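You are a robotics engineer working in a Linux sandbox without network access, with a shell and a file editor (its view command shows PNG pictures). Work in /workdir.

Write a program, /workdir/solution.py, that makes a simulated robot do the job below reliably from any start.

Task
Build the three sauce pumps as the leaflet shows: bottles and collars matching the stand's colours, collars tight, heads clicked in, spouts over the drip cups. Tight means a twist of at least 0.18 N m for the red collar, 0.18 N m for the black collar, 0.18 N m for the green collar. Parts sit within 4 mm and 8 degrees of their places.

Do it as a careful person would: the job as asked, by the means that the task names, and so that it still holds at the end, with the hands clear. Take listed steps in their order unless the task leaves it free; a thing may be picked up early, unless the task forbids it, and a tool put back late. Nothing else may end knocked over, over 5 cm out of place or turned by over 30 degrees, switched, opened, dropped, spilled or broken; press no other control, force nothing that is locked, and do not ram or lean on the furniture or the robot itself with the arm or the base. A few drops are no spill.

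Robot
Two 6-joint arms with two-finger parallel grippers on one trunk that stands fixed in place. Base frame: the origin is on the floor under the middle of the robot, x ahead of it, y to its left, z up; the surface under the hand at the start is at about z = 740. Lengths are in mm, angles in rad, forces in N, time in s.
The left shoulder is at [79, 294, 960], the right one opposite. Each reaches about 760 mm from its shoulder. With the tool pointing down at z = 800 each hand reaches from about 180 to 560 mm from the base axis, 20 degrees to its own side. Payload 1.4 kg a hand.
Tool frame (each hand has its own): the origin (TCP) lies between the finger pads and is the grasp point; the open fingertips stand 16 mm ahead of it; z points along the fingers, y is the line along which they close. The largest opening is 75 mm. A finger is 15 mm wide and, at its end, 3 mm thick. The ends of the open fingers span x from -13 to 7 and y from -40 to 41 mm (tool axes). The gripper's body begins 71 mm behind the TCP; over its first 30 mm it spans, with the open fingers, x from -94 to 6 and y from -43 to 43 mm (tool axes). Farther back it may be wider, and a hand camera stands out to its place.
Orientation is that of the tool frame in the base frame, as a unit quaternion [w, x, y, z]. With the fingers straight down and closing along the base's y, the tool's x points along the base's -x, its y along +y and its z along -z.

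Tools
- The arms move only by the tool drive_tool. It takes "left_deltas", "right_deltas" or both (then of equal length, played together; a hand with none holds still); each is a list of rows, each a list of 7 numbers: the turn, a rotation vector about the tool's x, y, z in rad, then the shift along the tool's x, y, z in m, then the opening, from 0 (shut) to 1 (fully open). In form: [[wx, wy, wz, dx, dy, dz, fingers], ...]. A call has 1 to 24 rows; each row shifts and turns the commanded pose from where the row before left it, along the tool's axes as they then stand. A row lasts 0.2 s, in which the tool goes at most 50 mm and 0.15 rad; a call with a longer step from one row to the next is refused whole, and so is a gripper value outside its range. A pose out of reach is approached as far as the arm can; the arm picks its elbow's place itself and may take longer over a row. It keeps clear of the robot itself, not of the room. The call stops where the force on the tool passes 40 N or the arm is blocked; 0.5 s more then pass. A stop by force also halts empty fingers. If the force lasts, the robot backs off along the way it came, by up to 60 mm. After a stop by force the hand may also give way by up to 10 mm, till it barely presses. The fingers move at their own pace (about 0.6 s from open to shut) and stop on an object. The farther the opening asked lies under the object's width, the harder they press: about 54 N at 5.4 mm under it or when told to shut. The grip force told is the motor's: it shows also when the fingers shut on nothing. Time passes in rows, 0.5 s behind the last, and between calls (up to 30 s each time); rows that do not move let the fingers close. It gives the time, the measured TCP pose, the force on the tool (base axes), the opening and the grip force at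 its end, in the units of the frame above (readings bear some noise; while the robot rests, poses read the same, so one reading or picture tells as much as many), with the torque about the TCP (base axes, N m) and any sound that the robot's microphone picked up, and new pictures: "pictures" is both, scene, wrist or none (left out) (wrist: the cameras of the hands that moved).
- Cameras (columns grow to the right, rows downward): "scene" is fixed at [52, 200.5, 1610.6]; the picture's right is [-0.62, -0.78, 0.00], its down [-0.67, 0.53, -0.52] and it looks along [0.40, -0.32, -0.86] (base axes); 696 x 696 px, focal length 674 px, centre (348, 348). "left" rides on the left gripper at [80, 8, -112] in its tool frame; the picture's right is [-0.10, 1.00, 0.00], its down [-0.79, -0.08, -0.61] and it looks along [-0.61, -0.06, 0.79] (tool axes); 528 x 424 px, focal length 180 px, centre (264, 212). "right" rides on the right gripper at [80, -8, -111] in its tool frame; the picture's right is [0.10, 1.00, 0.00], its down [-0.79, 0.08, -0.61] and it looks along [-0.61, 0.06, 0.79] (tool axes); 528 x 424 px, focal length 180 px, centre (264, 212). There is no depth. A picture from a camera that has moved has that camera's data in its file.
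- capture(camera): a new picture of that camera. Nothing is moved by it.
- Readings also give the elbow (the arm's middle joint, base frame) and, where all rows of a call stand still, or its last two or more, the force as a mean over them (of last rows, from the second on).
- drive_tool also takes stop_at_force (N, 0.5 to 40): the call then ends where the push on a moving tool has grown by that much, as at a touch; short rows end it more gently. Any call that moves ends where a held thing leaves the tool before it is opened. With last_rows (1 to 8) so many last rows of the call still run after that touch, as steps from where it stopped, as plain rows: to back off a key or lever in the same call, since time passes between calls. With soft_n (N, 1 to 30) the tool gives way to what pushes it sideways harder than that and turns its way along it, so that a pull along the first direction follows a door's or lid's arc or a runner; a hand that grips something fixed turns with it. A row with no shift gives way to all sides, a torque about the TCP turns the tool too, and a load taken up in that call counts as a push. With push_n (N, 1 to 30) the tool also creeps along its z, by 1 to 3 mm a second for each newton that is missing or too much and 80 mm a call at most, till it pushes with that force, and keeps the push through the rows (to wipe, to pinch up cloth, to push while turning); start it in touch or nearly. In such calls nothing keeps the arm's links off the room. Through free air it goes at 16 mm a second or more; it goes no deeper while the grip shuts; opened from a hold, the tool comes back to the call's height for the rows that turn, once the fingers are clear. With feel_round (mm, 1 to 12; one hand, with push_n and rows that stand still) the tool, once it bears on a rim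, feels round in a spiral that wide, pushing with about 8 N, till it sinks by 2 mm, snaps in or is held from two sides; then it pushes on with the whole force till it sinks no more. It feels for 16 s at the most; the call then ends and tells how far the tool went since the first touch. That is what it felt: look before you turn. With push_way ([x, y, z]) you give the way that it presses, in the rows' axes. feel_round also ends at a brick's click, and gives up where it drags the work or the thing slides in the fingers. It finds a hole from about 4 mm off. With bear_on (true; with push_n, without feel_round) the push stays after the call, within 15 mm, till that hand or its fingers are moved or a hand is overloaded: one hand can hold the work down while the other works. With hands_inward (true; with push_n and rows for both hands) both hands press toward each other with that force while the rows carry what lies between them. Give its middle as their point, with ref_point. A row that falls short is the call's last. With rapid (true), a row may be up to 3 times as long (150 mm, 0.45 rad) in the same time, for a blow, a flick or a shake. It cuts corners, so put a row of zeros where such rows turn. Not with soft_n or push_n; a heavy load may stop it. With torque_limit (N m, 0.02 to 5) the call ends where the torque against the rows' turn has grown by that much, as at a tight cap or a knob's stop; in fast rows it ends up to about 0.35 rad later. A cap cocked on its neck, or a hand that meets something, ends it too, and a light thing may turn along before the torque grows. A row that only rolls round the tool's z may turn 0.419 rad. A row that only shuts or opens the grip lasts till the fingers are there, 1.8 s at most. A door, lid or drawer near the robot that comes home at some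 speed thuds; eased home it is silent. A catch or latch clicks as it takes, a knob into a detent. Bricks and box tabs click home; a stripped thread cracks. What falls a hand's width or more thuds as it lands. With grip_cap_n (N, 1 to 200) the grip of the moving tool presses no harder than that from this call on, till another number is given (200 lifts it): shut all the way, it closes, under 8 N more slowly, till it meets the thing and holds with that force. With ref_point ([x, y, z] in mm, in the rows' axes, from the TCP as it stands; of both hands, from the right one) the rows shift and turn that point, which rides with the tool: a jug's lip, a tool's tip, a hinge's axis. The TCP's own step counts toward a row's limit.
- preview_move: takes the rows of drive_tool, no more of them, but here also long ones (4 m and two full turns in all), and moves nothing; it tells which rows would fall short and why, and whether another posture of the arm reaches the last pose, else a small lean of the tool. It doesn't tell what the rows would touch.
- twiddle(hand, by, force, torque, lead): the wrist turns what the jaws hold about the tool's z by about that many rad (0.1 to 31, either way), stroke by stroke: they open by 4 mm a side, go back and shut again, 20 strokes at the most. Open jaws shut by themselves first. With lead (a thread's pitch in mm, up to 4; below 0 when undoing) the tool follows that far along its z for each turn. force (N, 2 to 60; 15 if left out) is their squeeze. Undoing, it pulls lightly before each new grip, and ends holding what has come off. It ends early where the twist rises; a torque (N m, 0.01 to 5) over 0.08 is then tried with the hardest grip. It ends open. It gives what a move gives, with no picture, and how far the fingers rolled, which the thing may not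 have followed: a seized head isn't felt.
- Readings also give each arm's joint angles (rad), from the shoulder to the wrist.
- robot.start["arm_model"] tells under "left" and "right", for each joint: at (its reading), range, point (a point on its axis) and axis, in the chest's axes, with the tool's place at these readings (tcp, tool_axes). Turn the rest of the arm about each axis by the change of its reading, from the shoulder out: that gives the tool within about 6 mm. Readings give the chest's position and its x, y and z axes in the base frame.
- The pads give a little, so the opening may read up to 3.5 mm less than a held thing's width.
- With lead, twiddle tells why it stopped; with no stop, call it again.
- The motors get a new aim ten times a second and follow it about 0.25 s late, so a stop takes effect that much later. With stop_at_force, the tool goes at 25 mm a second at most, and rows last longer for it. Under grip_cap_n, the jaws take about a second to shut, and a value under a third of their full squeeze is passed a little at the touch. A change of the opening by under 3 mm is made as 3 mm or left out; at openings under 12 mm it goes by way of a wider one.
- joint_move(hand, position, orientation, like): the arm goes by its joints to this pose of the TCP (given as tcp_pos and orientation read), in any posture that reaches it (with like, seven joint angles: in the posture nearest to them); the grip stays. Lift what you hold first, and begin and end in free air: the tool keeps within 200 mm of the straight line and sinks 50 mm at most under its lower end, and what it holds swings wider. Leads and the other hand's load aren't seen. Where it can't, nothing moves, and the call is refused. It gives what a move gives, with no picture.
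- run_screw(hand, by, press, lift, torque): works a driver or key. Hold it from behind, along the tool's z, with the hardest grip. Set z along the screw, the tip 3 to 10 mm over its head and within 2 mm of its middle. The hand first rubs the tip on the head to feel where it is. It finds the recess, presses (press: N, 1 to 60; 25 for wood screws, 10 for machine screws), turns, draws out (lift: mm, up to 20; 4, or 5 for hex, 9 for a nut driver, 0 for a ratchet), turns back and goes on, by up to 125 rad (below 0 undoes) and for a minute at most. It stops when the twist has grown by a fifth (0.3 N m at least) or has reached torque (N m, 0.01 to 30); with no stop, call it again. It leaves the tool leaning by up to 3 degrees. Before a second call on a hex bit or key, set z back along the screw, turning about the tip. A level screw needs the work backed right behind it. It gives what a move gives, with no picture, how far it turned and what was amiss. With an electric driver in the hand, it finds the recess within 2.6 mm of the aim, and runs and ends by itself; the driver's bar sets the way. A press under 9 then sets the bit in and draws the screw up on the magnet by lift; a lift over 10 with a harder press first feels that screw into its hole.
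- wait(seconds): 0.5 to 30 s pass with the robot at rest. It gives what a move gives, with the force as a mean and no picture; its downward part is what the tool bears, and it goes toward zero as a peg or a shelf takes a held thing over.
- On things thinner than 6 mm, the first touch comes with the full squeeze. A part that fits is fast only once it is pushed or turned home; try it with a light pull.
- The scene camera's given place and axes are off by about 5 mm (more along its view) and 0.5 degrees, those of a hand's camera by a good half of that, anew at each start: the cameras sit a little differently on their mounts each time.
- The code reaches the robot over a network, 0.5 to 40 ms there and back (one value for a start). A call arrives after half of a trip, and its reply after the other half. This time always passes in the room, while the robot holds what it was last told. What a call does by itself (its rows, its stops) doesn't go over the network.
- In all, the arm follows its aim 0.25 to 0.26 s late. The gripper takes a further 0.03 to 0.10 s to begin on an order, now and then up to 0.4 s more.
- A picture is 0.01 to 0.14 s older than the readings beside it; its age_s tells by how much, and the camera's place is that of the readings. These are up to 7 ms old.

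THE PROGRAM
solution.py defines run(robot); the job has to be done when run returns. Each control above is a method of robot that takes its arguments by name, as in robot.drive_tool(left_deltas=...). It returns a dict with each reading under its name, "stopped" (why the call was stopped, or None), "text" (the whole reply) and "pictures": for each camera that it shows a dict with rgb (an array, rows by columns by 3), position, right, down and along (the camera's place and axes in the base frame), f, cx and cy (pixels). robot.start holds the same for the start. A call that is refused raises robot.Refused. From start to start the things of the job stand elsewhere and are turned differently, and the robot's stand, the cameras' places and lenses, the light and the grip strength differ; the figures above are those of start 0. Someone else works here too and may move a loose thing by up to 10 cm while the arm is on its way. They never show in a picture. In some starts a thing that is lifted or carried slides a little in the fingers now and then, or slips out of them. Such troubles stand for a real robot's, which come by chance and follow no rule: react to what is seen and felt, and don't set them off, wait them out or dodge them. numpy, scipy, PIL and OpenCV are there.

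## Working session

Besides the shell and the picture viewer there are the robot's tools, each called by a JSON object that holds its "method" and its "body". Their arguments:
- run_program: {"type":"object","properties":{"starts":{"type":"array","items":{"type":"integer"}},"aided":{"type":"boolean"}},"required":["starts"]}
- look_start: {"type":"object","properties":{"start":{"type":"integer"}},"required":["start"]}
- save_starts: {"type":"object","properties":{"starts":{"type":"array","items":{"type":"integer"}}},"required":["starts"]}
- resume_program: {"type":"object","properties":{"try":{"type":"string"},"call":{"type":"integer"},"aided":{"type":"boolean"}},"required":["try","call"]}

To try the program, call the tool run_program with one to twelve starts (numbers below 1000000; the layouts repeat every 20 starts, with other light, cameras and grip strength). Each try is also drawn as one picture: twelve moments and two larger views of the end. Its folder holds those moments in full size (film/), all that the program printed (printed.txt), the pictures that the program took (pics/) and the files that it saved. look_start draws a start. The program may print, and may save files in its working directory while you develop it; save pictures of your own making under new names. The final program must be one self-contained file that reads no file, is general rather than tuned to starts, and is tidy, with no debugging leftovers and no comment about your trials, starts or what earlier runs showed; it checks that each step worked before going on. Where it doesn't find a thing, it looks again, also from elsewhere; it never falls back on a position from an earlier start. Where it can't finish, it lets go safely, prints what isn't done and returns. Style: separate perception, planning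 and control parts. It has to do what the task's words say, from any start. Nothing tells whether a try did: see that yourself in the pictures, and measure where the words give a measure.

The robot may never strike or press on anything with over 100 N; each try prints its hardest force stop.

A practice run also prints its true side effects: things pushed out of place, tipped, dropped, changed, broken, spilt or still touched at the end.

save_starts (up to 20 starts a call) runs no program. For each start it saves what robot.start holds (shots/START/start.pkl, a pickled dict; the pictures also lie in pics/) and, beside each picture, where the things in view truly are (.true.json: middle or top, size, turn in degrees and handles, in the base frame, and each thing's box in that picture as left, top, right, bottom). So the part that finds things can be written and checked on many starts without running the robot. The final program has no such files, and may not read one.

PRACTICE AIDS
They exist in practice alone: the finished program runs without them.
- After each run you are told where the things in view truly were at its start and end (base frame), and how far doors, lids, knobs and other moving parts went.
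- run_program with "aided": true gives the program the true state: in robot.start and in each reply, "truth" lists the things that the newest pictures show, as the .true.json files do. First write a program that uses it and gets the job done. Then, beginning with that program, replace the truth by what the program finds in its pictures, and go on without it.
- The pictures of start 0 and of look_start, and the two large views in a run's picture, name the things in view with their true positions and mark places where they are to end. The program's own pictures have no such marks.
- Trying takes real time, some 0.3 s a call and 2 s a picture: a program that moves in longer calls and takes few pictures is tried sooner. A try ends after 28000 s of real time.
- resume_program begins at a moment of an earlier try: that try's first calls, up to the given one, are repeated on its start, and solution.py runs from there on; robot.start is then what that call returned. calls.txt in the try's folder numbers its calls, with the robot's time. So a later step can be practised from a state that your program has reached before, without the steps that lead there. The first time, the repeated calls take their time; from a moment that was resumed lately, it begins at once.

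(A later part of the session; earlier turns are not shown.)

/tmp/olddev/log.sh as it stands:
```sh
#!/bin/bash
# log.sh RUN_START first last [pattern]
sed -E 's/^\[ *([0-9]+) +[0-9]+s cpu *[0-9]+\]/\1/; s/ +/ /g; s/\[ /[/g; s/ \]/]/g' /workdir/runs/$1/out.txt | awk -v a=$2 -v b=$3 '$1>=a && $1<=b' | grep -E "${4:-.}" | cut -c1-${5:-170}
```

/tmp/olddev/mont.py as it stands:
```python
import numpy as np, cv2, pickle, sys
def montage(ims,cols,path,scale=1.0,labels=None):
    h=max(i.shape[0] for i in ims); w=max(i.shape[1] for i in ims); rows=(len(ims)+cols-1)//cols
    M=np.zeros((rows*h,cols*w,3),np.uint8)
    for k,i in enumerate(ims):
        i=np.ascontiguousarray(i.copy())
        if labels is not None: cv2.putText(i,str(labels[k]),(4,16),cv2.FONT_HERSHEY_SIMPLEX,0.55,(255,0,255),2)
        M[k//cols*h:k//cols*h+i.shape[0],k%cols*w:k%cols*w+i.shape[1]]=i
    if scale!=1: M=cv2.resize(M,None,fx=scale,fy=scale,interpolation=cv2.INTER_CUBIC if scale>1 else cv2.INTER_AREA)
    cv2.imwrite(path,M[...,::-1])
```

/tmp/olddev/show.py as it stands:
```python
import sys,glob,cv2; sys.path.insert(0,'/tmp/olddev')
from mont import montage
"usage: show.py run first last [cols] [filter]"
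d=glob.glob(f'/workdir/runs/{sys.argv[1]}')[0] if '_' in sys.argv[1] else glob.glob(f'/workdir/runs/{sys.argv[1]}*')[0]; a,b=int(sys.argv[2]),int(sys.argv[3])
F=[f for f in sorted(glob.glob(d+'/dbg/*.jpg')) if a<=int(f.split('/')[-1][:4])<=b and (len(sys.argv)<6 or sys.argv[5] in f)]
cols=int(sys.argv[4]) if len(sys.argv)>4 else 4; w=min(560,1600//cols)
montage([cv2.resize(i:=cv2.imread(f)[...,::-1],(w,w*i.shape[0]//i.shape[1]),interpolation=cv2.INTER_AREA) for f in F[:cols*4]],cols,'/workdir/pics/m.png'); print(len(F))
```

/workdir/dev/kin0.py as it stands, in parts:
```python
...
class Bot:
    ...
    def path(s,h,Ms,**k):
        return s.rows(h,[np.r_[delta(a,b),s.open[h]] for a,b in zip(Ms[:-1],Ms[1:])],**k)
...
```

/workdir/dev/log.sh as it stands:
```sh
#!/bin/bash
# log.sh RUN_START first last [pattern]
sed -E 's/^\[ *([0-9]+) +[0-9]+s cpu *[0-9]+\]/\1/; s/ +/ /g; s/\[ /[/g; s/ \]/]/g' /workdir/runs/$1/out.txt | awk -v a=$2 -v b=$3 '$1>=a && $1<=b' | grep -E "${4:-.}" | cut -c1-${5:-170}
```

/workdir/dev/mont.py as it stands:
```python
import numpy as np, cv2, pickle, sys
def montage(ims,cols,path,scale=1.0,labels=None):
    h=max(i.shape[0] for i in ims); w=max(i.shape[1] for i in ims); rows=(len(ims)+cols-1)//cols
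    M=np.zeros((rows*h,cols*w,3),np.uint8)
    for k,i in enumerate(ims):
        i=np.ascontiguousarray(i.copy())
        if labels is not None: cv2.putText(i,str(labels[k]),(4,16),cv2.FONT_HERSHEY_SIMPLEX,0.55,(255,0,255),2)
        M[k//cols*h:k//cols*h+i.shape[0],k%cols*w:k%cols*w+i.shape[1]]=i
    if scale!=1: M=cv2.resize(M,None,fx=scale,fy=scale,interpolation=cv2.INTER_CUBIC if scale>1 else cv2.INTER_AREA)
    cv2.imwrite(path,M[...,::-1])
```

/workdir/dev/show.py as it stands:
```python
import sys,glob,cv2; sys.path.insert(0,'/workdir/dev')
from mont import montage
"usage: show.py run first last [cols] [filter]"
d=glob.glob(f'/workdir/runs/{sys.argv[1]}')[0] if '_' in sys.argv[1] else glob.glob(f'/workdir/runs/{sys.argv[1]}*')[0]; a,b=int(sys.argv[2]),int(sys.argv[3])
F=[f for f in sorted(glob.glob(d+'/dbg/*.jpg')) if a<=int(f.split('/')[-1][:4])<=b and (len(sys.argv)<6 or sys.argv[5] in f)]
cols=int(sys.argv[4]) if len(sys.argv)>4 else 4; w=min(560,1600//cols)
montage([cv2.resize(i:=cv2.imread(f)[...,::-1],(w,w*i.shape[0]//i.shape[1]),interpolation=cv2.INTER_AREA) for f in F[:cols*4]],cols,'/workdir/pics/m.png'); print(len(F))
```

View /workdir/runs/047_start143/film.png

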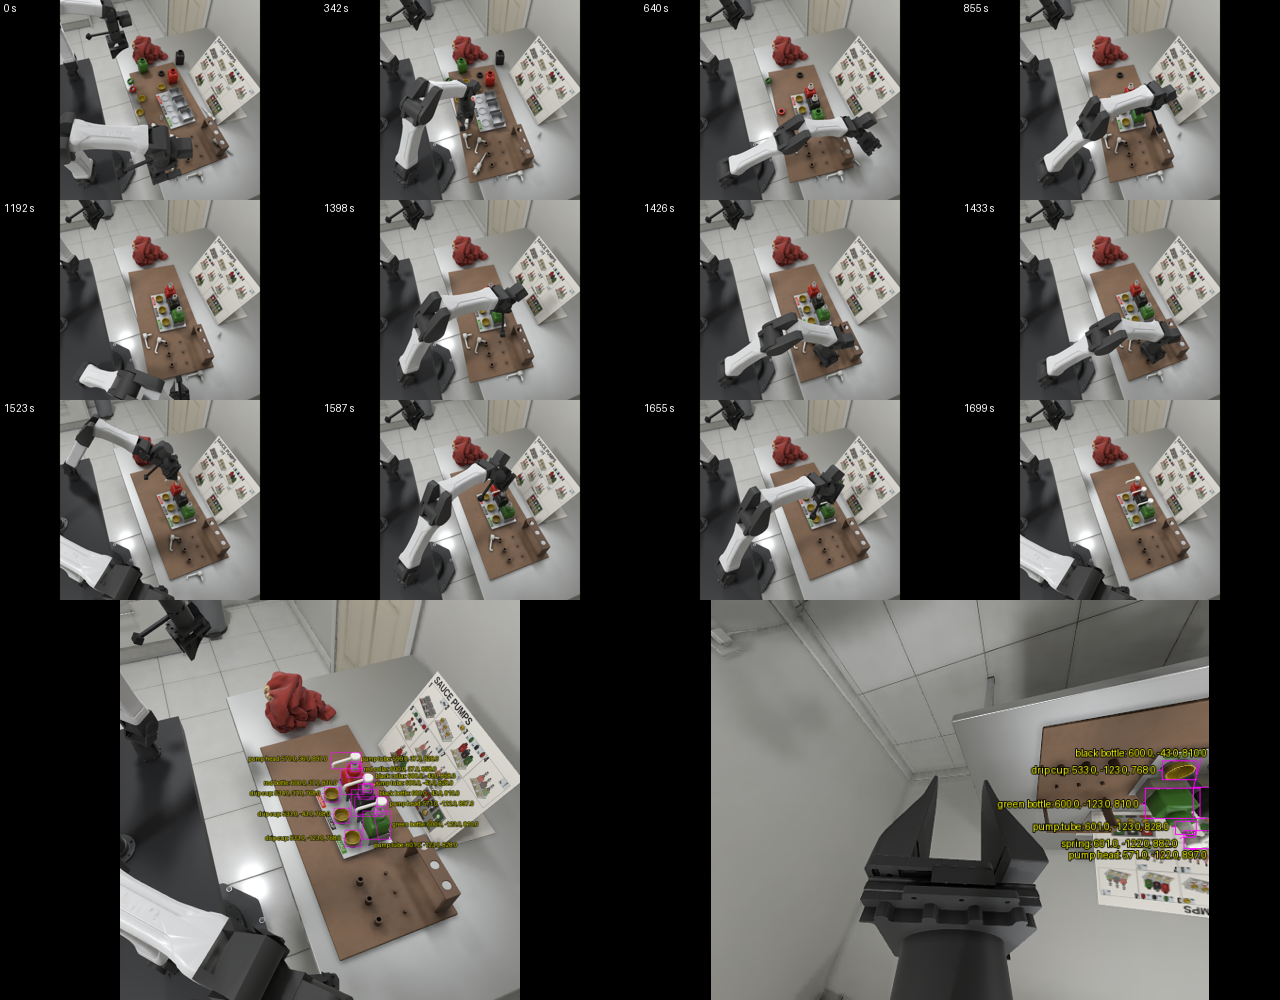

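```bash
cd /workdir && cat > /tmp/down.py <<'E'
import glob,re,os,collections
import numpy as np
R=collections.defaultdict(list)
for r in sorted(glob.glob('/workdir/runs/04[4-7]*')):
    L=[(int(l[1:5]),' '.join(l.split(']',1)[1].split())) for l in open(r+'/out.txt') if l.startswith('[')]
    task=None
    for i,(c,t) in enumerate(L):
        if t.startswith('TASK'): task=t.split()[1]
        if t.startswith('DOWN'):
            e,d=float(t.split()[1]),float(t.split()[3]); bad=False
            for c2,t2 in L[i+1:]:
                if t2.startswith('TASK'): break
                if 'not sit right' in t2: bad=True
            R[task].append((e-d,d,bad,os.path.basename(r),c))
for k,v in R.items():
    a=np.array([x[0] for x in v if not x[2]]); print(k,len(v),'depths',collections.Counter(round(x[1]) for x in v).most_common(5),np.percentile(a,[0,2,10,50,90,100]).round(1))
    print('   bad',[(round(x[0],1),round(x[1]),x[3],x[4]) for x in v if x[2]])
E
python /tmp/down.py; sed -n '/^class Fitting/,/^KIT/p' src/b_models.py | head -60; grep -n "FITTINGS = " -A12 src/*.py
```

```text
drip 156 depths [(3, 156)] [-4.1 -2.5 -2.1 -0.4  1.5  3.2]
   bad [(-3.1, 3, '044_start68', 144), (-1.5, 3, '044_start72', 164), (1.6, 3, '044_start76', 107), (2.1, 3, '044_start79', 111), (5.1, 3, '045_start93', 149), (-1.4, 3, '045_start95', 79), (0.4, 3, '046_start127', 96), (-0.7, 3, '046_start129', 208), (-4.9, 3, '046_start129', 349), (1.8, 3, '046_start136', 123), (-3.1, 3, '046_start138', 206), (-0.4, 3, '047_start142', 100)]
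bottle 144 depths [(36, 143), (26, 1)] [-1.7 -1.4 -0.6  0.5  1.6 14. ]
   bad []
tube 144 depths [(93, 138), (69, 3), (81, 3)] [-5.1 -4.7 -3.6 -0.3  1.4 14.5]
   bad [(-14.8, 93, '046_start125', 352)]
collar 143 depths [(17, 143)] [-4.8 -4.1 -0.1  1.4  2.2  3.1]
   bad []
spring 141 depths [(16, 118), (22, 16), (11, 7)] [1.  1.6 1.9 3.4 5.3 6.6]
   bad [(3.1, 22, '046_start120', 971), (3.5, 22, '046_start125', 1022), (-4.2, 22, '047_start155', 779)]
head 140 depths [(23, 140)] [-0.8  0.1  1.2  2.2  2.9  3.7]
   bad [(2.2, 23, '044_start60', 986)]
class Fitting:
    """How a part goes into a pump.

    Its tip, a height in its own frame, passes the level of the mouth with so much play, and it comes to rest at the
    level of the seat. It may be let go above that by any of the drops. Within the snug distance of its seat it can lie
    in no other way. guides names the parts that lie under it.
    """
    tip: float
    mouth: float
    seat: float
    play: float
    drops: tuple
    snug: float
    guides: tuple = ()


NECK_TOP = PLATE_Z + BOTTLE_HEIGHT
TUBE_TOP = NECK_TOP - FLANGE_Z + TUBE_HEIGHT
SPRING_TOP = TUBE_TOP + 12
IN_RACK = np.array([(RACK_X, y, RACK_TOP - FLANGE_Z) for y in HOLDER_YS])
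THREAD_PITCH, NEARLY_TIGHT_LEVEL, TIGHT_LEVEL = 3.0, 101.7, 100.0
CLICKED_LEVEL, SPOUT_HEADING = 124.9, np.pi

# In the leaflet's order.
FITTINGS = {
    "drip cup": Fitting(0, PLATE_Z + 3, PLATE_Z, 2.5, (0, 3, 7), 2.5),
    "bottle": Fitting(0, POCKET_TOP, PLATE_Z, 2.5, (0, 10), 5),
    "tube": Fitting(0, NECK_TOP, NECK_TOP - FLANGE_Z, 3.0, (0, 12, 24), 5, ("bottle",)),
    "collar": Fitting(COLLAR_CEILING, TUBE_TOP, 106.0, 0.6, (1,), 7, ("tube", "bottle")),
    "spring": Fitting(0, TUBE_TOP, SPRING_TOP - SPRING_HEIGHT, 0.6, (2, 8, 13), 13, ("tube", "collar", "bottle")),
    "head": Fitting(0, SPRING_TOP, 127.0, 0.6, (0,), 12, ("tube", "collar", "bottle", "spring")),
}


# Cuts through a finger from its tip back: z, its front and rear x, and its inner and outer face beyond the half opening.
FINGER_CUTS = np.array([[17.3, 5.0, -4.0, 0.2, 3.4],
                        [-1.0, 5.0, -19.0, 0.3, 5.4],
                        [-36.0, 5.0, -52.0, 2.6, 18.5],
                        [-54.0, 5.0, -84.0, 2.6, 26.3],
                        [-76.0, 6.0, -94.0, 2.6, 27.0]])


def finger_shape(side, cuts=FINGER_CUTS):
    """One finger of the shut hand, in the tool's frame."""
    shape = Shape(BLACK)
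    rings = [np.array([(front, side * outer, z), (front, side * inner, z), (rear, side * inner, z),
                       (rear, side * outer, z)]) for z, front, rear, inner, outer in cuts]
    for k, count in enumerate((8, 16, 8)):
        shape.hull(rings[k], rings[k + 1]).line(rings[k][0], rings[k + 1][0], count)
        shape.line(rings[k][2], rings[k + 1][2], count)
    return shape.line(rings[0][2], rings[0][3], 2).of(UNKNOWN).hull(rings[3], rings[4]).finish()


def palm_shape():
    shape = Shape(UNKNOWN).box((-94, -45, -92), (8, 45, -65)).box((-94, -15, -112), (-70, 15, -90))
    return shape.rod((-44, 0, -90), (-44, 0, -196), 30).finish()


def camera_shape():
    return Shape(UNKNOWN).rod((-16, 0, -122), (80, 0, -122), 11).box((70, -23, -138), (106, 23, -104)).finish()
src/b_models.py:250:FITTINGS = {
src/b_models.py-251-    "drip cup": Fitting(0, PLATE_Z + 3, PLATE_Z, 2.5, (0, 3, 7), 2.5),
src/b_models.py-252-    "bottle": Fitting(0, POCKET_TOP, PLATE_Z, 2.5, (0, 10), 5),
src/b_models.py-253-    "tube": Fitting(0, NECK_TOP, NECK_TOP - FLANGE_Z, 3.0, (0, 12, 24), 5, ("bottle",)),
src/b_models.py-254-    "collar": Fitting(COLLAR_CEILING, TUBE_TOP, 106.0, 0.6, (1,), 7, ("tube", "bottle")),
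src/b_models.py-255-    "spring": Fitting(0, TUBE_TOP, SPRING_TOP - SPRING_HEIGHT, 0.6, (2, 8, 13), 13, ("tube", "collar", "bottle")),
src/b_models.py-256-    "head": Fitting(0, SPRING_TOP, 127.0, 0.6, (0,), 12, ("tube", "collar", "bottle", "spring")),
src/b_models.py-257-}
src/b_models.py-258-
src/b_models.py-259-
src/b_models.py-260-# Cuts through a finger from its tip back: z, its front and rear x, and its inner and outer face beyond the half opening.
src/b_models.py-261-FINGER_CUTS = np.array([[17.3, 5.0, -4.0, 0.2, 3.4],
src/b_models.py-262-                        [-1.0, 5.0, -19.0, 0.3, 5.4],
```

```bash
cd /workdir && dev/log.sh 046_start120 940 1000 'PLAN|slip|in hand|ENTERED|DOWN|mouth|SETBACK|SEARCHED|TASK|miss' 170; echo; dev/log.sh 046_start125 990 1060 'PLAN|slip|in hand|ENTERED|DOWN|mouth|SETBACK|SEARCHED|TASK|miss' 170; python dev/show.py 046_start120 950 985 5; cp pics/m.png pics/m2.png; python dev/show.py 046_start125 1000 1035 5
```

```text
945 TASK spring green place
945 PLAN take spring [-59.77 264.69 6.6] 4.4 l(-47,262,19 w14 tilt0) l(48,-70,147 w14 tilt90)
957 in hand spring [0. -0.08 -0.17 0.6 -0.07 0.4]
959 slip? 28 0.78 28 0.81 1.93
959 PLAN leave spring [-62.41 264.22 48.08] 2.22 l(48,-71,148 w14 tilt90)
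961 slip? 26 0.75 26 0.78 1.79
965 miss [-1.28 -0.96 -5.23] [0.33 -0.15]
967 miss [-0.44 -0.17 1.1] [-0.03 -0.01]
969 miss [-0.31 -0.17 1.9] [-0.21 0.14]
970 ENTERED 19.91 of 22.0 from [0.35 -0.06 6.9] | true-est [-0.66 -4.66 20.01] tilt 1 (est 0) yaw -175.0 age 5
971 DOWN 25.14 of 22.0
977 mouth green []
982 mouth green []
982 SETBACK the spring does not sit right [55.68 -80.56 131.9]
998 mouth red []
998 mouth black [116.93]
998 mouth green [121.57 111.15]
998 SEARCHED [55.68 -80.56 131.9] missing
998 TASK head red place
998 PLAN take head [-68.57 -310.16 23.07] 1.13 r(-42,-312,40 w28 tilt30) r(53,79,166 w28 tilt30)

990 ENTERED 9.63 of 16.0 from [0.21 -0.35 4.83] | true-est [-1.59 -0.37 14.73] tilt 1 (est 0) yaw 167.0 age 3
992 DOWN 19.1 of 16.0
998 mouth black [126.71]
998 TASK spring green place
998 PLAN take spring [-119.75 297.68 6.66] 4.92 l(-113,287,19 w14 tilt2) l(47,-71,147 w14 tilt90)
1010 in hand spring [0. 0.04 -0. 1.09 -0.38 0.7]
1012 slip? 26 0.67 26 0.69 0.93
1012 PLAN leave spring [-119.4 297.32 47.15] 2.51 l(47,-71,147 w14 tilt90)
1014 slip? 25 0.57 26 0.59 2.66
1018 miss [-1.91 -1.37 -4.52] [0.2 -0.36]
1020 miss [0.12 -0.4 0.35] [0.11 0.08]
1021 ENTERED 14.94 of 22.0 from [0.14 0.39 5.35] | true-est [-0.32 1.85 20.04] tilt 180 (est 0) yaw 77.0 age 1
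1022 DOWN 25.49 of 22.0
1028 mouth green []
1033 mouth green []
1033 SETBACK the spring does not sit right [55.58 -80.96 131.9]
1051 mouth red [104.64]
1051 mouth black [104.53]
1051 mouth green [110.88 92.98 119.87]
1051 SEARCHED [55.58 -80.96 131.9] missing
1051 TASK head red place
1051 PLAN take head [-74.91 -183.32 10.18] 5.6 r(-97,-210,26 w28 tilt26) r(51,69,160 w28 tilt75)
10
9
```

```bash
cd /workdir && dev/log.sh 044_start76 84 115 'PLAN|slip|in hand|ENTERED|DOWN|SETBACK|TASK|miss|sits|truth|shut' 200; echo; dev/log.sh 045_start93 125 155 'PLAN|slip|in hand|ENTERED|DOWN|SETBACK|TASK|miss|sits|truth|shut' 200; echo;  dev/log.sh 046_start125 325 360 'PLAN|slip|in hand|ENTERED|DOWN|SETBACK|TASK|miss|sits|truth|shut' 200; python dev/show.py 044_start76 90 115 3
```

```text
87 sits? drip cup [0. 0.14 0.] 0.23 67 0.62 free 0.62 [0.91 0.3 0. -0.07 0.25 -0.06] | true-est [-0. -0.14 0.5] tilt 0 (est 0) yaw -110.0 age 0
87 TASK drip cup black place
87 PLAN take drip cup [-124.83 59.92 9.69] 0.31 r(-126,61,21 w45 tilt10) r(-13,0,29 w45 tilt10)
91 truth | true-est [0.07 -0.23 0.02] tilt 0 (est 0) yaw -90.0 age 0
96 shut 42.9 44.6 12.9
97 in hand drip cup [0.49 1.01 -0.08 0.04 -0.58 0.05]
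99 slip? 28 0.37 34 0.52 6.51
99 PLAN leave drip cup [-125.03 58.35 53.5] 0.17 r(-12,1,30 w44 tilt11)
101 slip? 30 0.33 31 0.6 6.21
101 in hand drip cup [-0.17 -11.25 0. 0.75 0.49 3.02]
101 in hand drip cup [0.11 -0.37 -0. 0.07 -0.1 0.05]
101 PLAN leave drip cup [-10.77 -1.07 41.57] 0.74 r(-11,0,33 w44 tilt1)
103 slip? 34 0.42 35 0.59 5.55
105 miss [0.78 -0.27 0.6] [-0.22 -0.18]
107 ENTERED 4.63 of 3.0 from [0.32 0.76 5.6] | true-est [1.89 -0.45 14.13] tilt 11 (est 0) yaw -65.0 age 2
107 DOWN 4.63 of 3.0
113 sits? drip cup [0.45 0.19 0.] 0.47 68 0.49 free 0.72 [3.06 10.07 -0.03 -4.56 1.08 2.17] | true-est [-2.45 -0.19 3.5] tilt 8 (est 0) yaw -65.0 age 0

129 truth | true-est [-0.37 0.55 1.61] tilt 28 (est 29) yaw 71.0 age 0
135 shut 42.2 44.6 14.7
136 in hand drip cup [0.02 -0.42 -0. -0.56 -0.05 -0.38]
138 slip? 29 0.46 31 0.63 5.38
138 PLAN leave drip cup [-167.27 347.35 49.97] 0.15 r(-13,-80,33 w43 tilt10)
140 slip? 30 0.25 33 0.53 9.27
140 in hand drip cup [0.2 -17.26 0.01 1.03 -0.31 4.64]
140 in hand drip cup [-0.03 -0.33 -0.01 1.33 0.04 0.88]
140 PLAN leave drip cup [-7.67 -79.25 41.01] 0.61 r(-12,-77,38 w43 tilt8)
142 slip? 34 0.41 26 0.64 3.66
144 miss [0.85 0.8 0.64] [-0.27 -0.11]
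146 miss [-0.59 0.07 -0.54] [0.2 0.14]
149 ENTERED 8.13 of 3.0 from [-0.5 0.32 4.46] | true-est [-0.88 2.12 20.63] tilt 17 (est 1) yaw 66.0 age 3
149 DOWN 8.13 of 3.0
155 sits? drip cup [0.35 0.08 0.] 107.74 79 0.64 free 0.78 [-6.89 -0.05 0.03 0.04 -2.68 1.4] | true-est [0.65 -1.08 2.5] tilt 7 (est 0) yaw 67.0 age 0

327 miss [1.32 1.34 0.82] [-0.38 -0.04]
329 miss [1.02 1.18 0.67] [0.01 -0.11]
331 miss [1.06 0.92 0.66] [-0.07 -0.21]
333 miss [1.12 1.63 0.45] [-0.19 -0.36]
334 ENTERED -3.96 of 93.0 from [1.36 1.22 3.95] | true-est [-5.26 -8. -3.18] tilt 8 (est 0) yaw 154.0 age 1
335 slip? 29 0.56 28 0.74 11.9
338 miss [-6.87 -1.51 -3.26] [1.19 1.08]
340 miss [-0.87 -0.55 -0.41] [0.18 0.15]
341 ENTERED 16.58 of 93.0 from [3.76 0.84 3.09] | true-est [-3.23 -11.34 15.35] tilt 9 (est 0) yaw 153.0 age 1
343 slip? 28 0.3 32 0.75 18.4
343 in hand tube [-0.02 7.21 -0. 3.56 -0.1 2.67]
343 in hand tube [0.08 0.02 0.04 -0.02 -0.06 -0.]
346 miss [-0.25 -2.49 0.33] [-0.02 0.34]
348 miss [0.13 0.17 0.75] [0.03 0.19]
349 ENTERED 17.66 of 93.0 from [2.55 1.06 4.25] | true-est [-3.17 -11.98 -4.57] tilt 11 (est 0) yaw 152.0 age 6
352 DOWN 78.21 of 93.0
358 sits? tube [-0.42 -0.36 0.] -107.74 46 0.24 free 0.41 [1.49 -3.94 -0. 7.12 2.85 4.68] | true-est [-5.16 -13.14 70.78] tilt 11 (est 0) yaw 152.0 age 15
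7
```

```bash
cd /workdir && sed -n 1,232p src/b_models.py
```

```text
from a_geometry import *

# ======================================================================================================================
# Models. All poses from here on are in the board's frame: its origin is the middle of the board's top.
# ======================================================================================================================

GREY, BROWN, RED, GREEN, BLACK, YELLOW, WHITE, COIL, PAPER, UNKNOWN = range(10)
COLOURS = {"red": RED, "black": BLACK, "green": GREEN}

BOARD_IN_BASE_Z, TABLE_Z, BOARD_HALF = 750.0, -10.0, np.array([159.2, 359.2])
PLATE_Z, POCKET_X, POCKET_TOP, RING_X = 7.5, 55.3, 43.8, -11.0
STATION_Y = {"red": 80.0, "black": 0.0, "green": -80.0}
HOLDER_YS = (-200.0, -255.0, -310.0)
PEG_X, PEG_TOP, SOCKET_X, SOCKET_TOP, RACK_X, RACK_TOP = 35.4, 12.3, -39.6, 25.2, 125.0, 99.5

CUP_HEIGHT, CUP_RADIUS = 20.0, 22.3
BOTTLE_HALF, BOTTLE_HEIGHT, NECK_RADIUS = 27.4, 104.0, 16.2
TUBE_HEIGHT, TUBE_RADIUS, BORE_RADIUS, FLANGE_Z, FLANGE_TOP = 119.4, 10.4, 7.5, 93.0, 95.0
COLLAR_HEIGHT, COLLAR_RADIUS, COLLAR_HOLE, COLLAR_CEILING = 16.0, 20.5, 11.0, 14.0
SPRING_HEIGHT, SPRING_RADIUS = 36.0, 6.85
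STEM_HEIGHT, STEM_RADIUS, HEAD_HEIGHT, KNOB_RADIUS = 27.0, 4.75, 44.5, 14.0
SPOUT_ROOT, SPOUT_BEND, SPOUT_END = np.array([[0, 0, 38.0], [66, 0, 36.4], [67, 0, 23.4]])
SPOUT_RADIUS = 4.1

LEAFLET_HALF, LEAFLET_LENGTH, LEAFLET_LEAN = 210.0, 300.0, 30 * DEG
MAX_OPENING, FINGERTIP = 75.0, 16.0


def rectangle(x0, x1, y0, y1, z):
    return np.array([[x0, y0, z], [x1, y0, z], [x1, y1, z], [x0, y1, z]], float)


def on_axis(z):
    return np.array([0.0, 0.0, z])


def board_shape():
    (x, y), shape = BOARD_HALF, Shape(BROWN)
    shape.box((-x, -y, TABLE_Z + 2.9), (x, y, 0))
    shape.outline(rectangle(-x, x, -y, y, -1), (54, 120)).outline(rectangle(-x, x, -y, y, TABLE_Z + 2.9), (54, 120))
    return shape.finish()


def stand_shape():
    plate = rectangle(-55.2, 94.7, -124.6, 124.6, PLATE_Z)
    shape = Shape(BROWN).hull(plate * (1, 1, 0), plate - 0.1 * EZ)
    shape.of(GREY).hull(plate - 0.2 * EZ, plate).outline(plate, (22, 36))
    for colour, y in STATION_Y.items():
        outer, inner = (rectangle(POCKET_X - h, POCKET_X + h, y - h, y + h, POCKET_TOP) for h in (31.8, 30.0))
        shape.of(GREY).outline(outer, (8,)).circle((RING_X, y, PLATE_Z + 3), 22, 14)
        for k in range(4):
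            top = np.vstack([outer[[k - 1, k]], inner[[k - 1, k]]])
            shape.hull(top, top * (1, 1, 0)).line(outer[k], (*outer[k, :2], PLATE_Z), 5)
        label = rectangle(-51.7, -37.7, y - 29.7, y + 29.7, PLATE_Z + 0.05)
        shape.of(COLOURS[colour]).hull(label, label - 0.2 * EZ).outline(label, (4, 12))
    return shape.finish()


def holders_shape():
    """The pegs and sockets in which springs and heads may stand."""
    shape = Shape(BROWN)
    for y in HOLDER_YS:
        peg, socket = np.array([[PEG_X, y, 0], [SOCKET_X, y, 0]])
        shape.of(BROWN).rod(peg, peg + PEG_TOP * EZ, 4.3, count=2).circle(peg + PEG_TOP * EZ, 4.3, 6)
        top = socket + SOCKET_TOP * EZ
        shape.rod(socket, top, 9.2, count=4).circle(top, 9.2, 10).circle(socket, 9.2, 8)
        shape.of(BLACK).rod(top - EZ, top + 0.05 * EZ, 5).circle(top, 5, 10)
    return shape.finish()


def rack_shape():
    shape, y = Shape(BROWN), HOLDER_YS[1]
    outer = rectangle(RACK_X - 19.8, RACK_X + 19.8, y - 84.3, y + 84.3, RACK_TOP)
    inner = rectangle(RACK_X - 19.8, RACK_X + 19.8, y - 80.3, y + 80.3, RACK_TOP - 3)
    shape.hull(outer, outer - 3 * EZ).outline(outer, (7, 22)).outline(inner, (7, 22))
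    for side in (slice(0, 2), slice(2, 4)):
        top = np.vstack([outer[side], inner[side]])
        shape.hull(top, top * (1, 1, 0))
        for corner in top:
            shape.line(corner, corner * (1, 1, 0), 12)
    for y in HOLDER_YS:
        hole = np.array([RACK_X - 0.5, y, RACK_TOP])
        shape.of(GREY).rod(hole - EZ, hole + 0.05 * EZ, 10.9).circle(hole, 10.9, 12)
    return shape.finish()


def leaflet_face(u, v):
    """Points of the leaflet's face in its own frame; u runs from -1 to 1 to the right, v from 0 to 1 upward."""
    u, v = np.broadcast_arrays(np.asarray(u, float), np.asarray(v, float))
    length = v * LEAFLET_LENGTH
    return np.stack([length * np.sin(LEAFLET_LEAN), -u * LEAFLET_HALF, length * np.cos(LEAFLET_LEAN) + 5], -1)


def leaflet_shape():
    face = leaflet_face([-1, 1, 1, -1], [0, 0, 1, 1])
    return Shape(PAPER).hull(face, face + EX).outline(face, (60, 44)).finish()


def with_bore(shape, height, radius, count, material=BLACK):
    return shape.circle(on_axis(height), radius, count).of(material).rod(on_axis(height - 1), on_axis(height + 0.05),
                                                                          radius).finish()


def cup_shape():
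    shape = Shape(YELLOW).rod(on_axis(0), on_axis(CUP_HEIGHT), 17.6, CUP_RADIUS, 5)
    return shape.circle(on_axis(CUP_HEIGHT), CUP_RADIUS, 36).circle(on_axis(0), 17.6, 28).finish()


def bottle_shape(material):
    def section(z):
        return [(a * (BOTTLE_HALF - 2.4 * k), b * (BOTTLE_HALF - 2.4 * (1 - k)), z)
                for a, b, k in itertools.product((1, -1), (1, -1), (0, 1))]

    shape, flat = Shape(material), BOTTLE_HALF - 4
    shape.hull(section(0), section(80), circle_points(on_axis(87), EZ, NECK_RADIUS, 8)[0])
    for a, b in itertools.product((flat, -flat), repeat=2):
        shape.rod((a, b, 4), (a, b, 77), 4, count=12, solid=False)
    for z, side in itertools.product((0, 80), (BOTTLE_HALF, -BOTTLE_HALF)):
        shape.line((-flat, side, z), (flat, side, z), 8).line((side, -flat, z), (side, flat, z), 8)
    shape.rod(on_axis(87), on_axis(BOTTLE_HEIGHT), NECK_RADIUS, count=5).circle(on_axis(BOTTLE_HEIGHT), NECK_RADIUS, 24)
    return with_bore(shape, BOTTLE_HEIGHT, 10.75, 20)


def tube_shape():
    shape = Shape(WHITE).rod(on_axis(0), on_axis(58), 4, count=14).circle(on_axis(0), 3.7, 8)
    shape.rod(on_axis(58), on_axis(67), 4, TUBE_RADIUS, 3).rod(on_axis(67), on_axis(FLANGE_Z), TUBE_RADIUS, count=8)
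    shape.rod(on_axis(FLANGE_Z), on_axis(FLANGE_TOP), 16.1)
    shape.circle(on_axis(FLANGE_Z), 16.1, 20).circle(on_axis(FLANGE_TOP), 16.1, 20)
    shape.rod(on_axis(FLANGE_TOP), on_axis(TUBE_HEIGHT), TUBE_RADIUS, count=7)
    return with_bore(shape.circle(on_axis(TUBE_HEIGHT), TUBE_RADIUS, 28), TUBE_HEIGHT, BORE_RADIUS, 24, GREY)


def collar_shape(material):
    shape = Shape(material).rod(on_axis(0), on_axis(COLLAR_HEIGHT), COLLAR_RADIUS, count=4)
    shape.circle(on_axis(15.3), 20.2, 36).circle(on_axis(0.7), 20.2, 28)
    shape.circle(on_axis(0), 17.5, 20).circle(on_axis(COLLAR_HEIGHT), COLLAR_HOLE, 28)
    return shape.hollow([(COLLAR_HOLE, COLLAR_HEIGHT), (19.5, COLLAR_HEIGHT), (20.2, 15.3), (20.2, 0.7), (19.5, 0),
                         (17.5, 0), (COLLAR_HOLE, COLLAR_CEILING)]).finish()


def spring_shape():
    shape = Shape(COIL).rod(on_axis(0), on_axis(SPRING_HEIGHT), SPRING_RADIUS, count=10)
    return shape.circle(on_axis(0.4), SPRING_RADIUS, 24).circle(on_axis(SPRING_HEIGHT - 0.4), SPRING_RADIUS, 24).finish()


def head_shape():
    shape = Shape(WHITE).rod(on_axis(0), on_axis(STEM_HEIGHT), STEM_RADIUS, count=8).circle(on_axis(0.2), 4.3, 8)
    shape.rod(on_axis(STEM_HEIGHT), on_axis(HEAD_HEIGHT), KNOB_RADIUS, count=5)
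    shape.circle(on_axis(STEM_HEIGHT), 13.4, 24).circle(on_axis(HEAD_HEIGHT), 13, 24)
    out, down = SPOUT_BEND - SPOUT_ROOT, SPOUT_END - SPOUT_BEND
    shape.rod(SPOUT_ROOT, SPOUT_BEND + 2 * EX, SPOUT_RADIUS).rod(SPOUT_BEND, SPOUT_END, SPOUT_RADIUS)
    shape.rod(SPOUT_ROOT + 0.25 * out, SPOUT_ROOT + 0.93 * out, SPOUT_RADIUS, count=14, solid=False)
    shape.rod(SPOUT_BEND + 0.3 * down, SPOUT_END, SPOUT_RADIUS, count=3, solid=False)
    return shape.circle(SPOUT_END, SPOUT_RADIUS, 8, down).finish()


class Kind:
    """A kind of part. anchor is the middle of its thickest place and turns its symmetry about z (0: round).

    rests lists the directions of its own frame that point up when it lies still on a level top.
    """

    def __init__(self, name, colour, shape, anchor, turns, rests):
        self.name, self.colour, self.shape, self.anchor, self.turns = name, colour, shape, on_axis(anchor), turns
        self.rests, self.material = unit(rests), shape.solids[0].material
        self.stands = name in ("drip cup", "bottle", "collar")
        self.thickness = max(-solid.distance(self.anchor[None])[0] for solid in shape.solids)
        self.skin = shape.skin(float(np.clip(self.thickness / 2, 4, 9)))
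        self.corners = shape.corners[ConvexHull(shape.corners).vertices]
        step, random = float(np.clip(self.thickness / 3, 2.5, 8)), np.random.default_rng(0)
        grid = np.mgrid[tuple(slice(a - 12, b + 12, step) for a, b in zip(shape.corners.min(0), shape.corners.max(0)))]
        grid = random.permutation(grid.reshape(3, -1).T)
        depth = shape.distance(grid, 12)
        kept = random.random(len(grid)) < np.where(depth < -4, 0.3, 1)
        self.core, self.halo = grid[(depth < -1) & kept][:140], grid[(depth > 3) & (depth < 8)][:100]

    def __str__(self):
        return f"{self.colour} {self.name}".strip()

    def nearest_rest(self, poses):
        """For each pose: the one of rests that is nearest to pointing up, as a direction in the outer frame."""
        azimuth = heading(poses[..., 2, :3])
        if self.turns:
            azimuth = azimuth - wrap(azimuth, 2 * np.pi / self.turns)
        ups = self.rests @ np.swapaxes(poses[..., :3, :3] @ rot_about(EZ, azimuth), -1, -2)
        return np.take_along_axis(ups, ups[..., 2:].argmax(-2)[..., None], -2)[..., 0, :]

    def hover(self, poses):
        """How far above the ground the part's lowest point is."""
        corners = apply(poses, self.corners)
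        return (corners[..., 2] - ground(corners)).min(-1)


def ground(points):
    x, y = points[..., 0], points[..., 1]
    on_board = (np.abs(x) < BOARD_HALF[0]) & (np.abs(y) < BOARD_HALF[1])
    return np.where((x > -55.2) & (x < 94.7) & (np.abs(y) < 124.6), PLATE_Z, np.where(on_board, 0, TABLE_Z))


CUP = Kind("drip cup", "", cup_shape(), CUP_HEIGHT / 2, 0, [EZ, -EZ])
BOTTLES = {colour: Kind("bottle", colour, bottle_shape(material), 44, 4, [EZ, EX])
           for colour, material in COLOURS.items()}
TUBE = Kind("tube", "", tube_shape(), 80, 0, [EZ, (1, 0, 0.13), -EZ])
COLLARS = {colour: Kind("collar", colour, collar_shape(material), COLLAR_HEIGHT / 2, 0, [EZ, EX, -EZ])
           for colour, material in COLOURS.items()}
SPRING = Kind("spring", "", spring_shape(), SPRING_HEIGHT / 2, 0, [EZ, EX, -EZ])
HEAD = Kind("head", "", head_shape(), (STEM_HEIGHT + HEAD_HEIGHT) / 2, 1, [EZ, (-0.15, 1, 0), (-0.15, -1, 0), -EZ])


KIT = [BOTTLES["green"], BOTTLES["red"], BOTTLES["black"], *COLLARS.values()] + 3 * [CUP, TUBE, HEAD, SPRING]


class Part(Body):
    """station names the pump that the part has been put into, and fast tells that it is screwed or clicked home.

    faint tells that the views in which it was found left a doubt, which closer ones have yet to settle.
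    """

    def __init__(self, kind, pose):
        super().__init__(kind.shape, pose)
        self.kind, self.skin = kind, kind.skin
        self.station, self.fast, self.faint = None, False, False


@dataclass(frozen=True)
class Fitting:
    """How a part goes into a pump.

    Its tip, a height in its own frame, passes the level of the mouth with so much play, and it comes to rest at the
    level of the seat. It may be let go above that by any of the drops. Within the snug distance of its seat it can lie
    in no other way. guides names the parts that lie under it.
    """
```

View /workdir/pics/m.png

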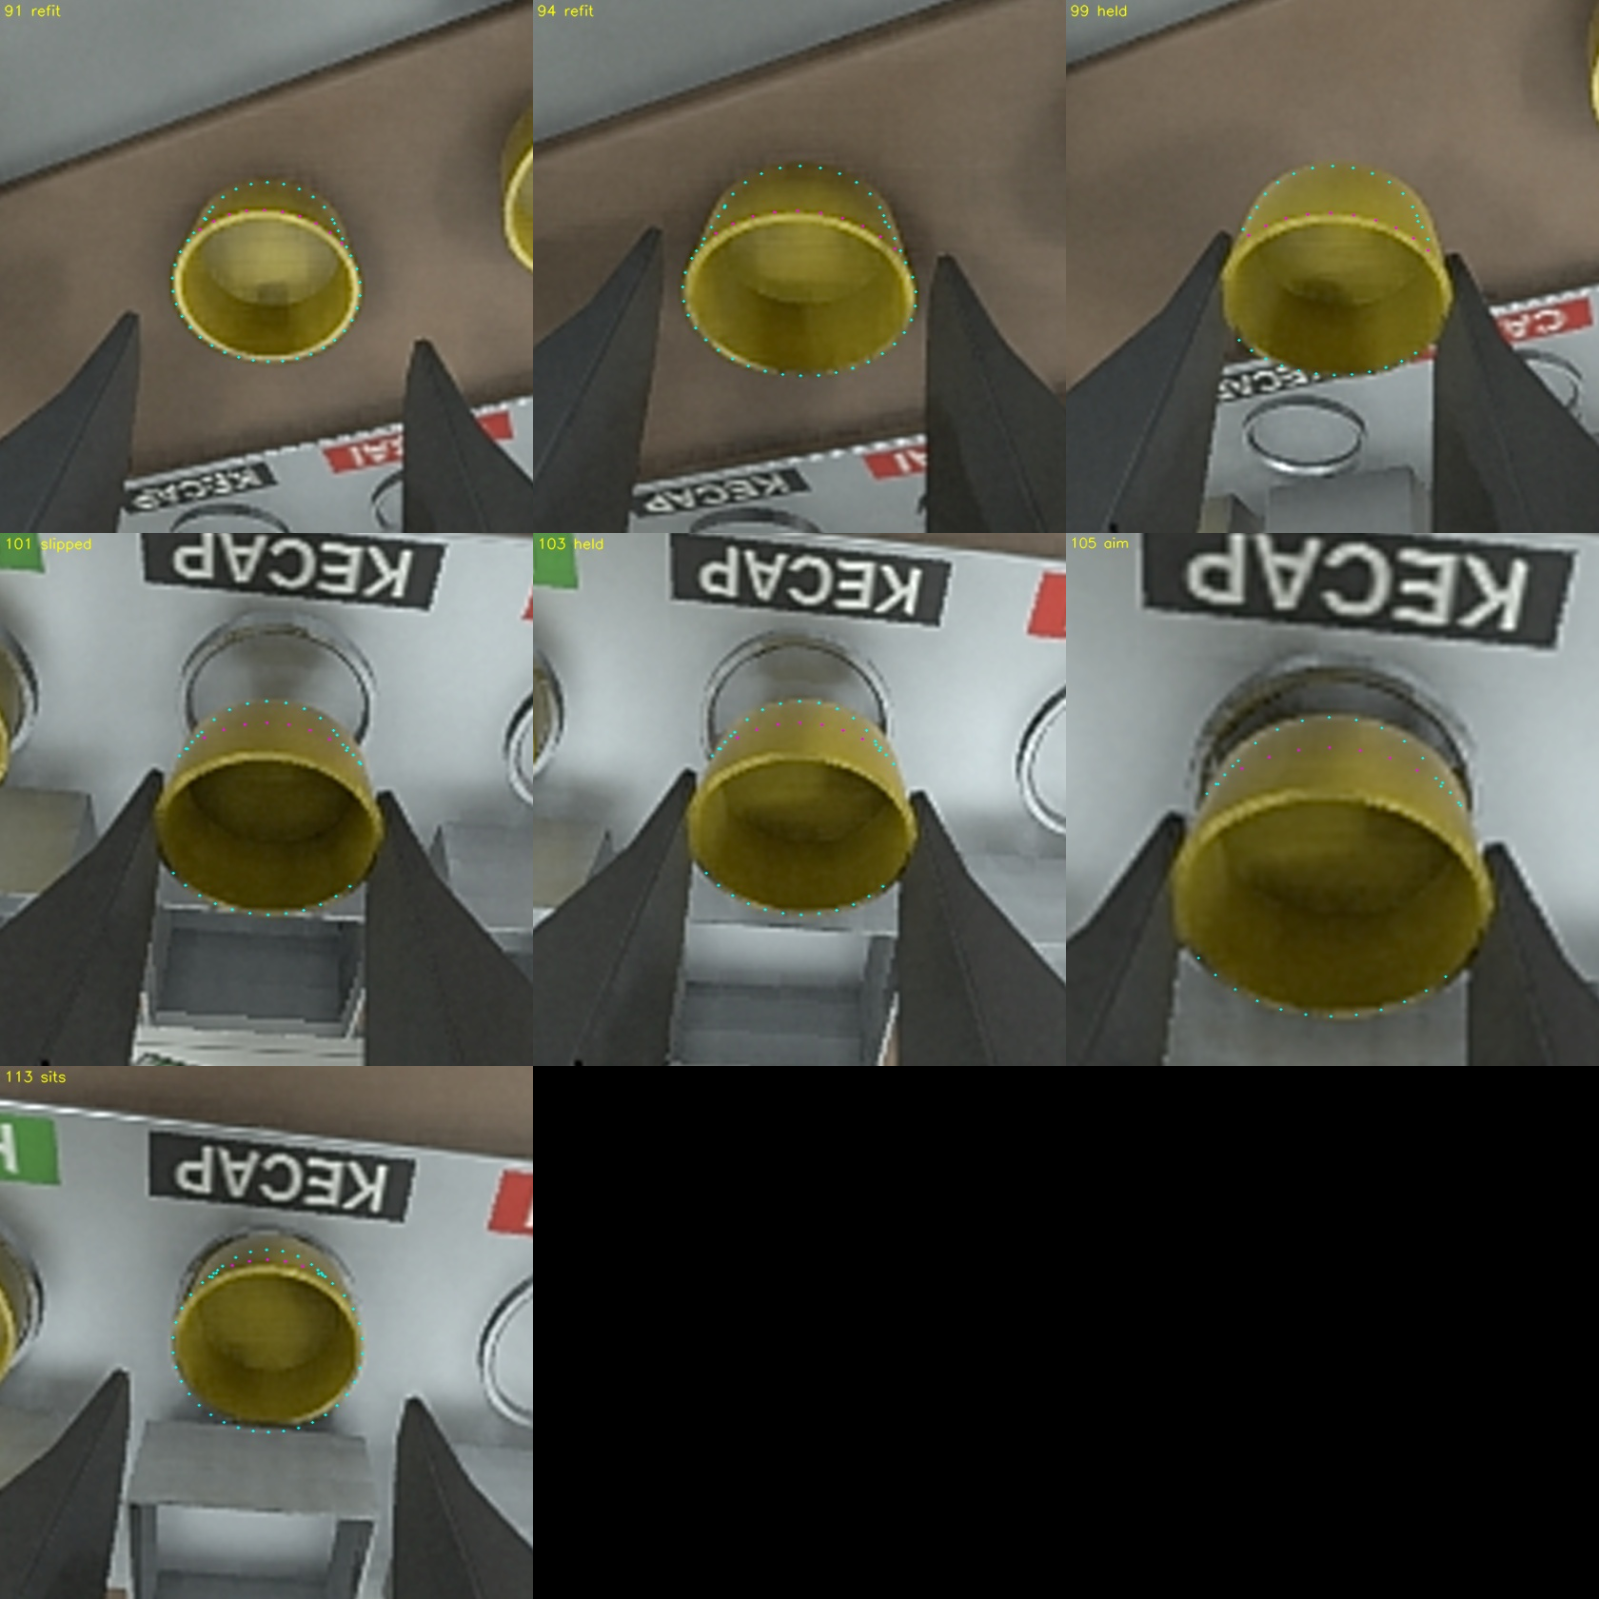

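```bash
cd /workdir && grep -n "def fit_part" -A22 src/f_detect.py; grep -n "class Shape" -A95 src/a_geometry.py; grep -n "FINGER_ROOM" src/*.py | head -5; cat dev/dv.py | head -50
```

```text
261:def fit_part(views, part, scene, turn, way, widths):
262-    """The best fit near the part's pose; one at rest is preferred to a free one that is hardly better."""
263-    free = fit_body(views, part, scene, spread(turn, way), widths)
264-    resting = laid_to_rest(part.kind, free.pose)
265-    if gap_between(resting, free.pose)[1] > 2.5 * turn:
266-        return free
267-    level = fit_body(views, Body(part.shape, resting), scene, np.diag(np.r_[0.004, 0.004, turn, way, way, 0.4] ** 2),
268-                     widths[-3:])
269-    level.support += 0.03
270-    return free if free.support > level.support + (0 if may_lean(part.kind, level.pose, scene) else 0.09) else level
271-
272-
273-def outline_matches(views, scene, kind, peak):
274-    """The few poses at rest about a peak at which a part's outlines lie best on edges that the scene leaves unexplained."""
275-    slopes, found = [], []
276-    for view in views:
277-        level = blurred(np.log(view.balanced().mean(-1) + 10), 0.5 + 1.2 * view.focal / norm(view.eye - peak))
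278-        slope = np.dstack(np.gradient(level)[::-1])
279-        slopes.append(slope / (norm(slope)[..., None] + np.float32(0.02)))
280-    offsets = np.mgrid[-21:22:3.0, -21:22:3.0, :1].reshape(3, -1).T
281-    for up in kind.rests:
282-        spins = 1 if kind.turns == 0 and abs(up[2]) == 1 else 24
283-        for turn in rot_about(EZ, np.arange(spins) * 2 * np.pi / spins) @ standing_on(up):
157:class Shape:
158-    """Solids for sight lines and clearances, and the edges that a picture shows of them.
159-
160-    An edge sample is a row: point, direction, radius, slope. With a radius it stands for the two outlines of a round
161-    rod about that point. screens are the solids that stop sight lines; they are the same unless the thing is hollow.
162-    ridges are small balls, as point and radius, along all that is sharp or thin.
163-    """
164-
165-    def __init__(self, material):
166-        self.solids, self.screens, self.material = [], [], material
167-        self.edges = np.zeros((0, 8))
168-
169-    def of(self, material):
170-        """Sets the material of the solids that follow."""
171-        self.material = material
172-        return self
173-
174-    def _add_edges(self, points, directions, radii=0.0, slope=0.0):
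175-        rows = np.zeros((len(points), 8))
176-        rows[:, :3], rows[:, 3:6], rows[:, 6], rows[:, 7] = points, directions, radii, slope
177-        self.edges = np.vstack([self.edges, rows])
178-        return self
179-
180-    def line(self, a, b, count):
181-        a, b = np.asarray(a, float), np.asarray(b, float)
182-        return self._add_edges(a + (np.arange(count)[:, None] + 0.5) / count * (b - a), unit(b - a))
183-
184-    def outline(self, corners, counts):
185-        for a, b, count in zip(corners, np.roll(corners, -1, 0), itertools.cycle(counts)):
186-            self.line(a, b, count)
187-        return self
188-
189-    def circle(self, centre, radius, count, axis=EZ):
190-        points, outward = circle_points(centre, axis, radius, count)
191-        return self._add_edges(points, np.cross(unit(axis), outward))
192-
193-    def hull(self, *corners):
194-        self.solids.append(Solid(np.vstack(corners), self.material))
195-        return self
196-
197-    def box(self, low, high):
198-        return self.hull(list(itertools.product(*zip(low, high))))
199-
200-    def rod(self, a, b, radius, end_radius=None, count=0, solid=True):
201-        """A round rod or cone from a to b, with count samples on its outline."""
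202-        a, b = np.asarray(a, float), np.asarray(b, float)
203-        end_radius = radius if end_radius is None else end_radius
204-        if solid:
205-            sides = 16 if max(radius, end_radius) > 13 else 12 if max(radius, end_radius) > 6 else 8
206-            swell = 2 / (1 + np.cos(np.pi / sides))
207-            self.hull(circle_points(a, b - a, radius * swell, sides)[0],
208-                      circle_points(b, b - a, end_radius * swell, sides)[0])
209-        t = (np.arange(count) + 0.5) / max(count, 1)
210-        return self._add_edges(a + t[:, None] * (b - a), unit(b - a), radius + t * (end_radius - radius),
211-                               (end_radius - radius) / norm(b - a))
212-
213-    def hollow(self, section):
214-        """Lets sight lines meet only the ring that this convex section, as pairs of radius and z, sweeps about z."""
215-        outward = circle_points(np.zeros(3), EZ, 1.012, 16)[0]
216-        for pair in zip(outward, outward @ rot(0.48 * EZ)):
217-            self.screens.append(Solid([r * way + z * EZ for r, z in section for way in pair], self.material))
218-        return self
219-
220-    def finish(self):
221-        self.screens = self.screens or self.solids
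222-        self.corners = np.vstack([s.corners for s in self.solids])
223-        self.centre = (self.corners.min(0) + self.corners.max(0)) / 2
224-        self.radius = norm(self.corners - self.centre).max()
225-        self.centres = np.array([s.centre for s in self.screens])
226-        self.radii = np.array([s.radius for s in self.screens])
227-        thin = self.edges[self.edges[:, 6] < 5]
228-        self.ridges = np.vstack([np.c_[thin[:, :3] + way * thin[:, 3:6] * (thin[:, 6:7] == 0), thin[:, 6]]
229-                                 for way in (-2, 0, 2)])
230-        self.ridges = self.ridges[np.unique(np.floor(self.ridges / 2.5), axis=0, return_index=True)[1]]
231-        return self
232-
233-    def skin(self, step):
234-        """Points about step apart on the surface."""
235-        found = []
236-        for solid in self.solids:
237-            for a, b, c in solid.triangles:
238-                count = int(np.ceil(2 * max(norm(b - a), norm(c - a), norm(c - b)) / step))
239-                i, j = np.nonzero(np.add.outer(np.arange(count + 1), np.arange(count + 1)) <= count)
240-                found.append(a + np.outer(i / count, b - a) + np.outer(j / count, c - a))
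241-        points = np.vstack([self.corners] + found)
242-        points = points[np.min([s.distance(points) for s in self.solids], 0) > -0.2]
243-        return points[np.sort(np.unique(np.floor(points / step), axis=0, return_index=True)[1])]
244-
245-    def distance(self, points, reach):
246-        """Signed distance of points in the shape's frame, cut off at reach."""
247-        out = np.full(len(points), float(reach))
248-        for solid in self.solids:
249-            near = np.flatnonzero(((points > solid.low - reach) & (points < solid.high + reach)).all(-1))
250-            if len(near):
251-                out[near] = np.minimum(out[near], solid.distance(points[near]))
252-        return out
src/h_grasps.py:7:PAD_X, FINGER_ROOM, WAYS_IN = -1.0, 6.0, np.array([40.0, 52, 65, 80, 95, 115])
src/h_grasps.py:250:        for way, room in itertools.product(sum(map(far_enough, unit([back, back + EZ, EZ])), []), (FINGER_ROOM, 3)):
src/h_grasps.py:254:                cost += crowding(self.hand_clearance(tools, opening).min() + 0.5) + 0.1 * (FINGER_ROOM - room)
src/i_plans.py:117:    step, opening, options = 5 * DEG, width + 2 * FINGER_ROOM, []
src/l_skills.py:133:        self.control.release(arm, arm.opening + 2 * FINGER_ROOM)
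"dev helpers"
import sys; sys.path+=['/workdir/src','/workdir/dev'] if any('/snap/' in p for p in sys.path) else []; sys.path[:0]=[] if '/workdir/src' in sys.path else ['/workdir/src','/workdir/dev']
import pickle,time,json,glob,os
from d_vision import *
from mont import montage
np.set_printoptions(precision=2,suppress=True,linewidth=200)
OFFS=pickle.load(open('/workdir/dev/g3.pkl','rb'))[1]
def board0(s): return np.array([490+OFFS[s%20][0],-190+OFFS[s%20][1],750.])
def start(s): return pickle.load(open(f'/workdir/shots/{s}/start.pkl','rb'))
def crop(view,sc,box,gamma=1):
    x0,y0,x1,y1=box if box is not None else (0,0,*view.size)
    M=np.array([[sc,0,(0.5-x0)*sc-0.5],[0,sc,(0.5-y0)*sc-0.5]],float)
    im=view.rgb if gamma==1 else (255*(view.rgb/255.)**gamma).astype(np.uint8)
    return cv2.warpAffine(im,M,(int((x1-x0)*sc),int((y1-y0)*sc)),flags=cv2.INTER_CUBIC),M
def draw(view,bodies,scene,sc=2,box=None,col=(0,255,255),gamma=1,r=16):
    im,M=crop(view,sc,box,gamma)
    if bodies:
        e=Edges(view,bodies,scene)
        for p,t in zip(e.pixels@M[:,:2].T+M[:,2],e.telling): cv2.circle(im,tuple((p*16).round().astype(int)),r,col if t else (255,0,255),-1,cv2.LINE_AA,4)
    return im
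def around(view,p,half):
    uv,z=view.project(np.asarray(p,float)); return (uv[0]-half,uv[1]-half,uv[0]+half,uv[1]+half)
def truth(s):
    th={}
    for c in ['scene','left','right']:
        for t in json.load(open(f'/workdir/shots/{s%20}/pics/000_{c}.true.json'))['things']: th[(t['name'],tuple(t['centre']))]=t
    return [dict(t,centre=np.array(t['centre'])-board0(s)) for t in th.values()]
def read_pose(r,h):
    o=r[h+'_orientation']; return frame(Rotation.from_quat([o[1],o[2],o[3],o[0]]).as_matrix(),r[h+'_tcp_pos'])
def read_joints(r,h): return np.delete(r[h+'_joint angles'],2)
SIDE={'left':1,'right':-1}
```

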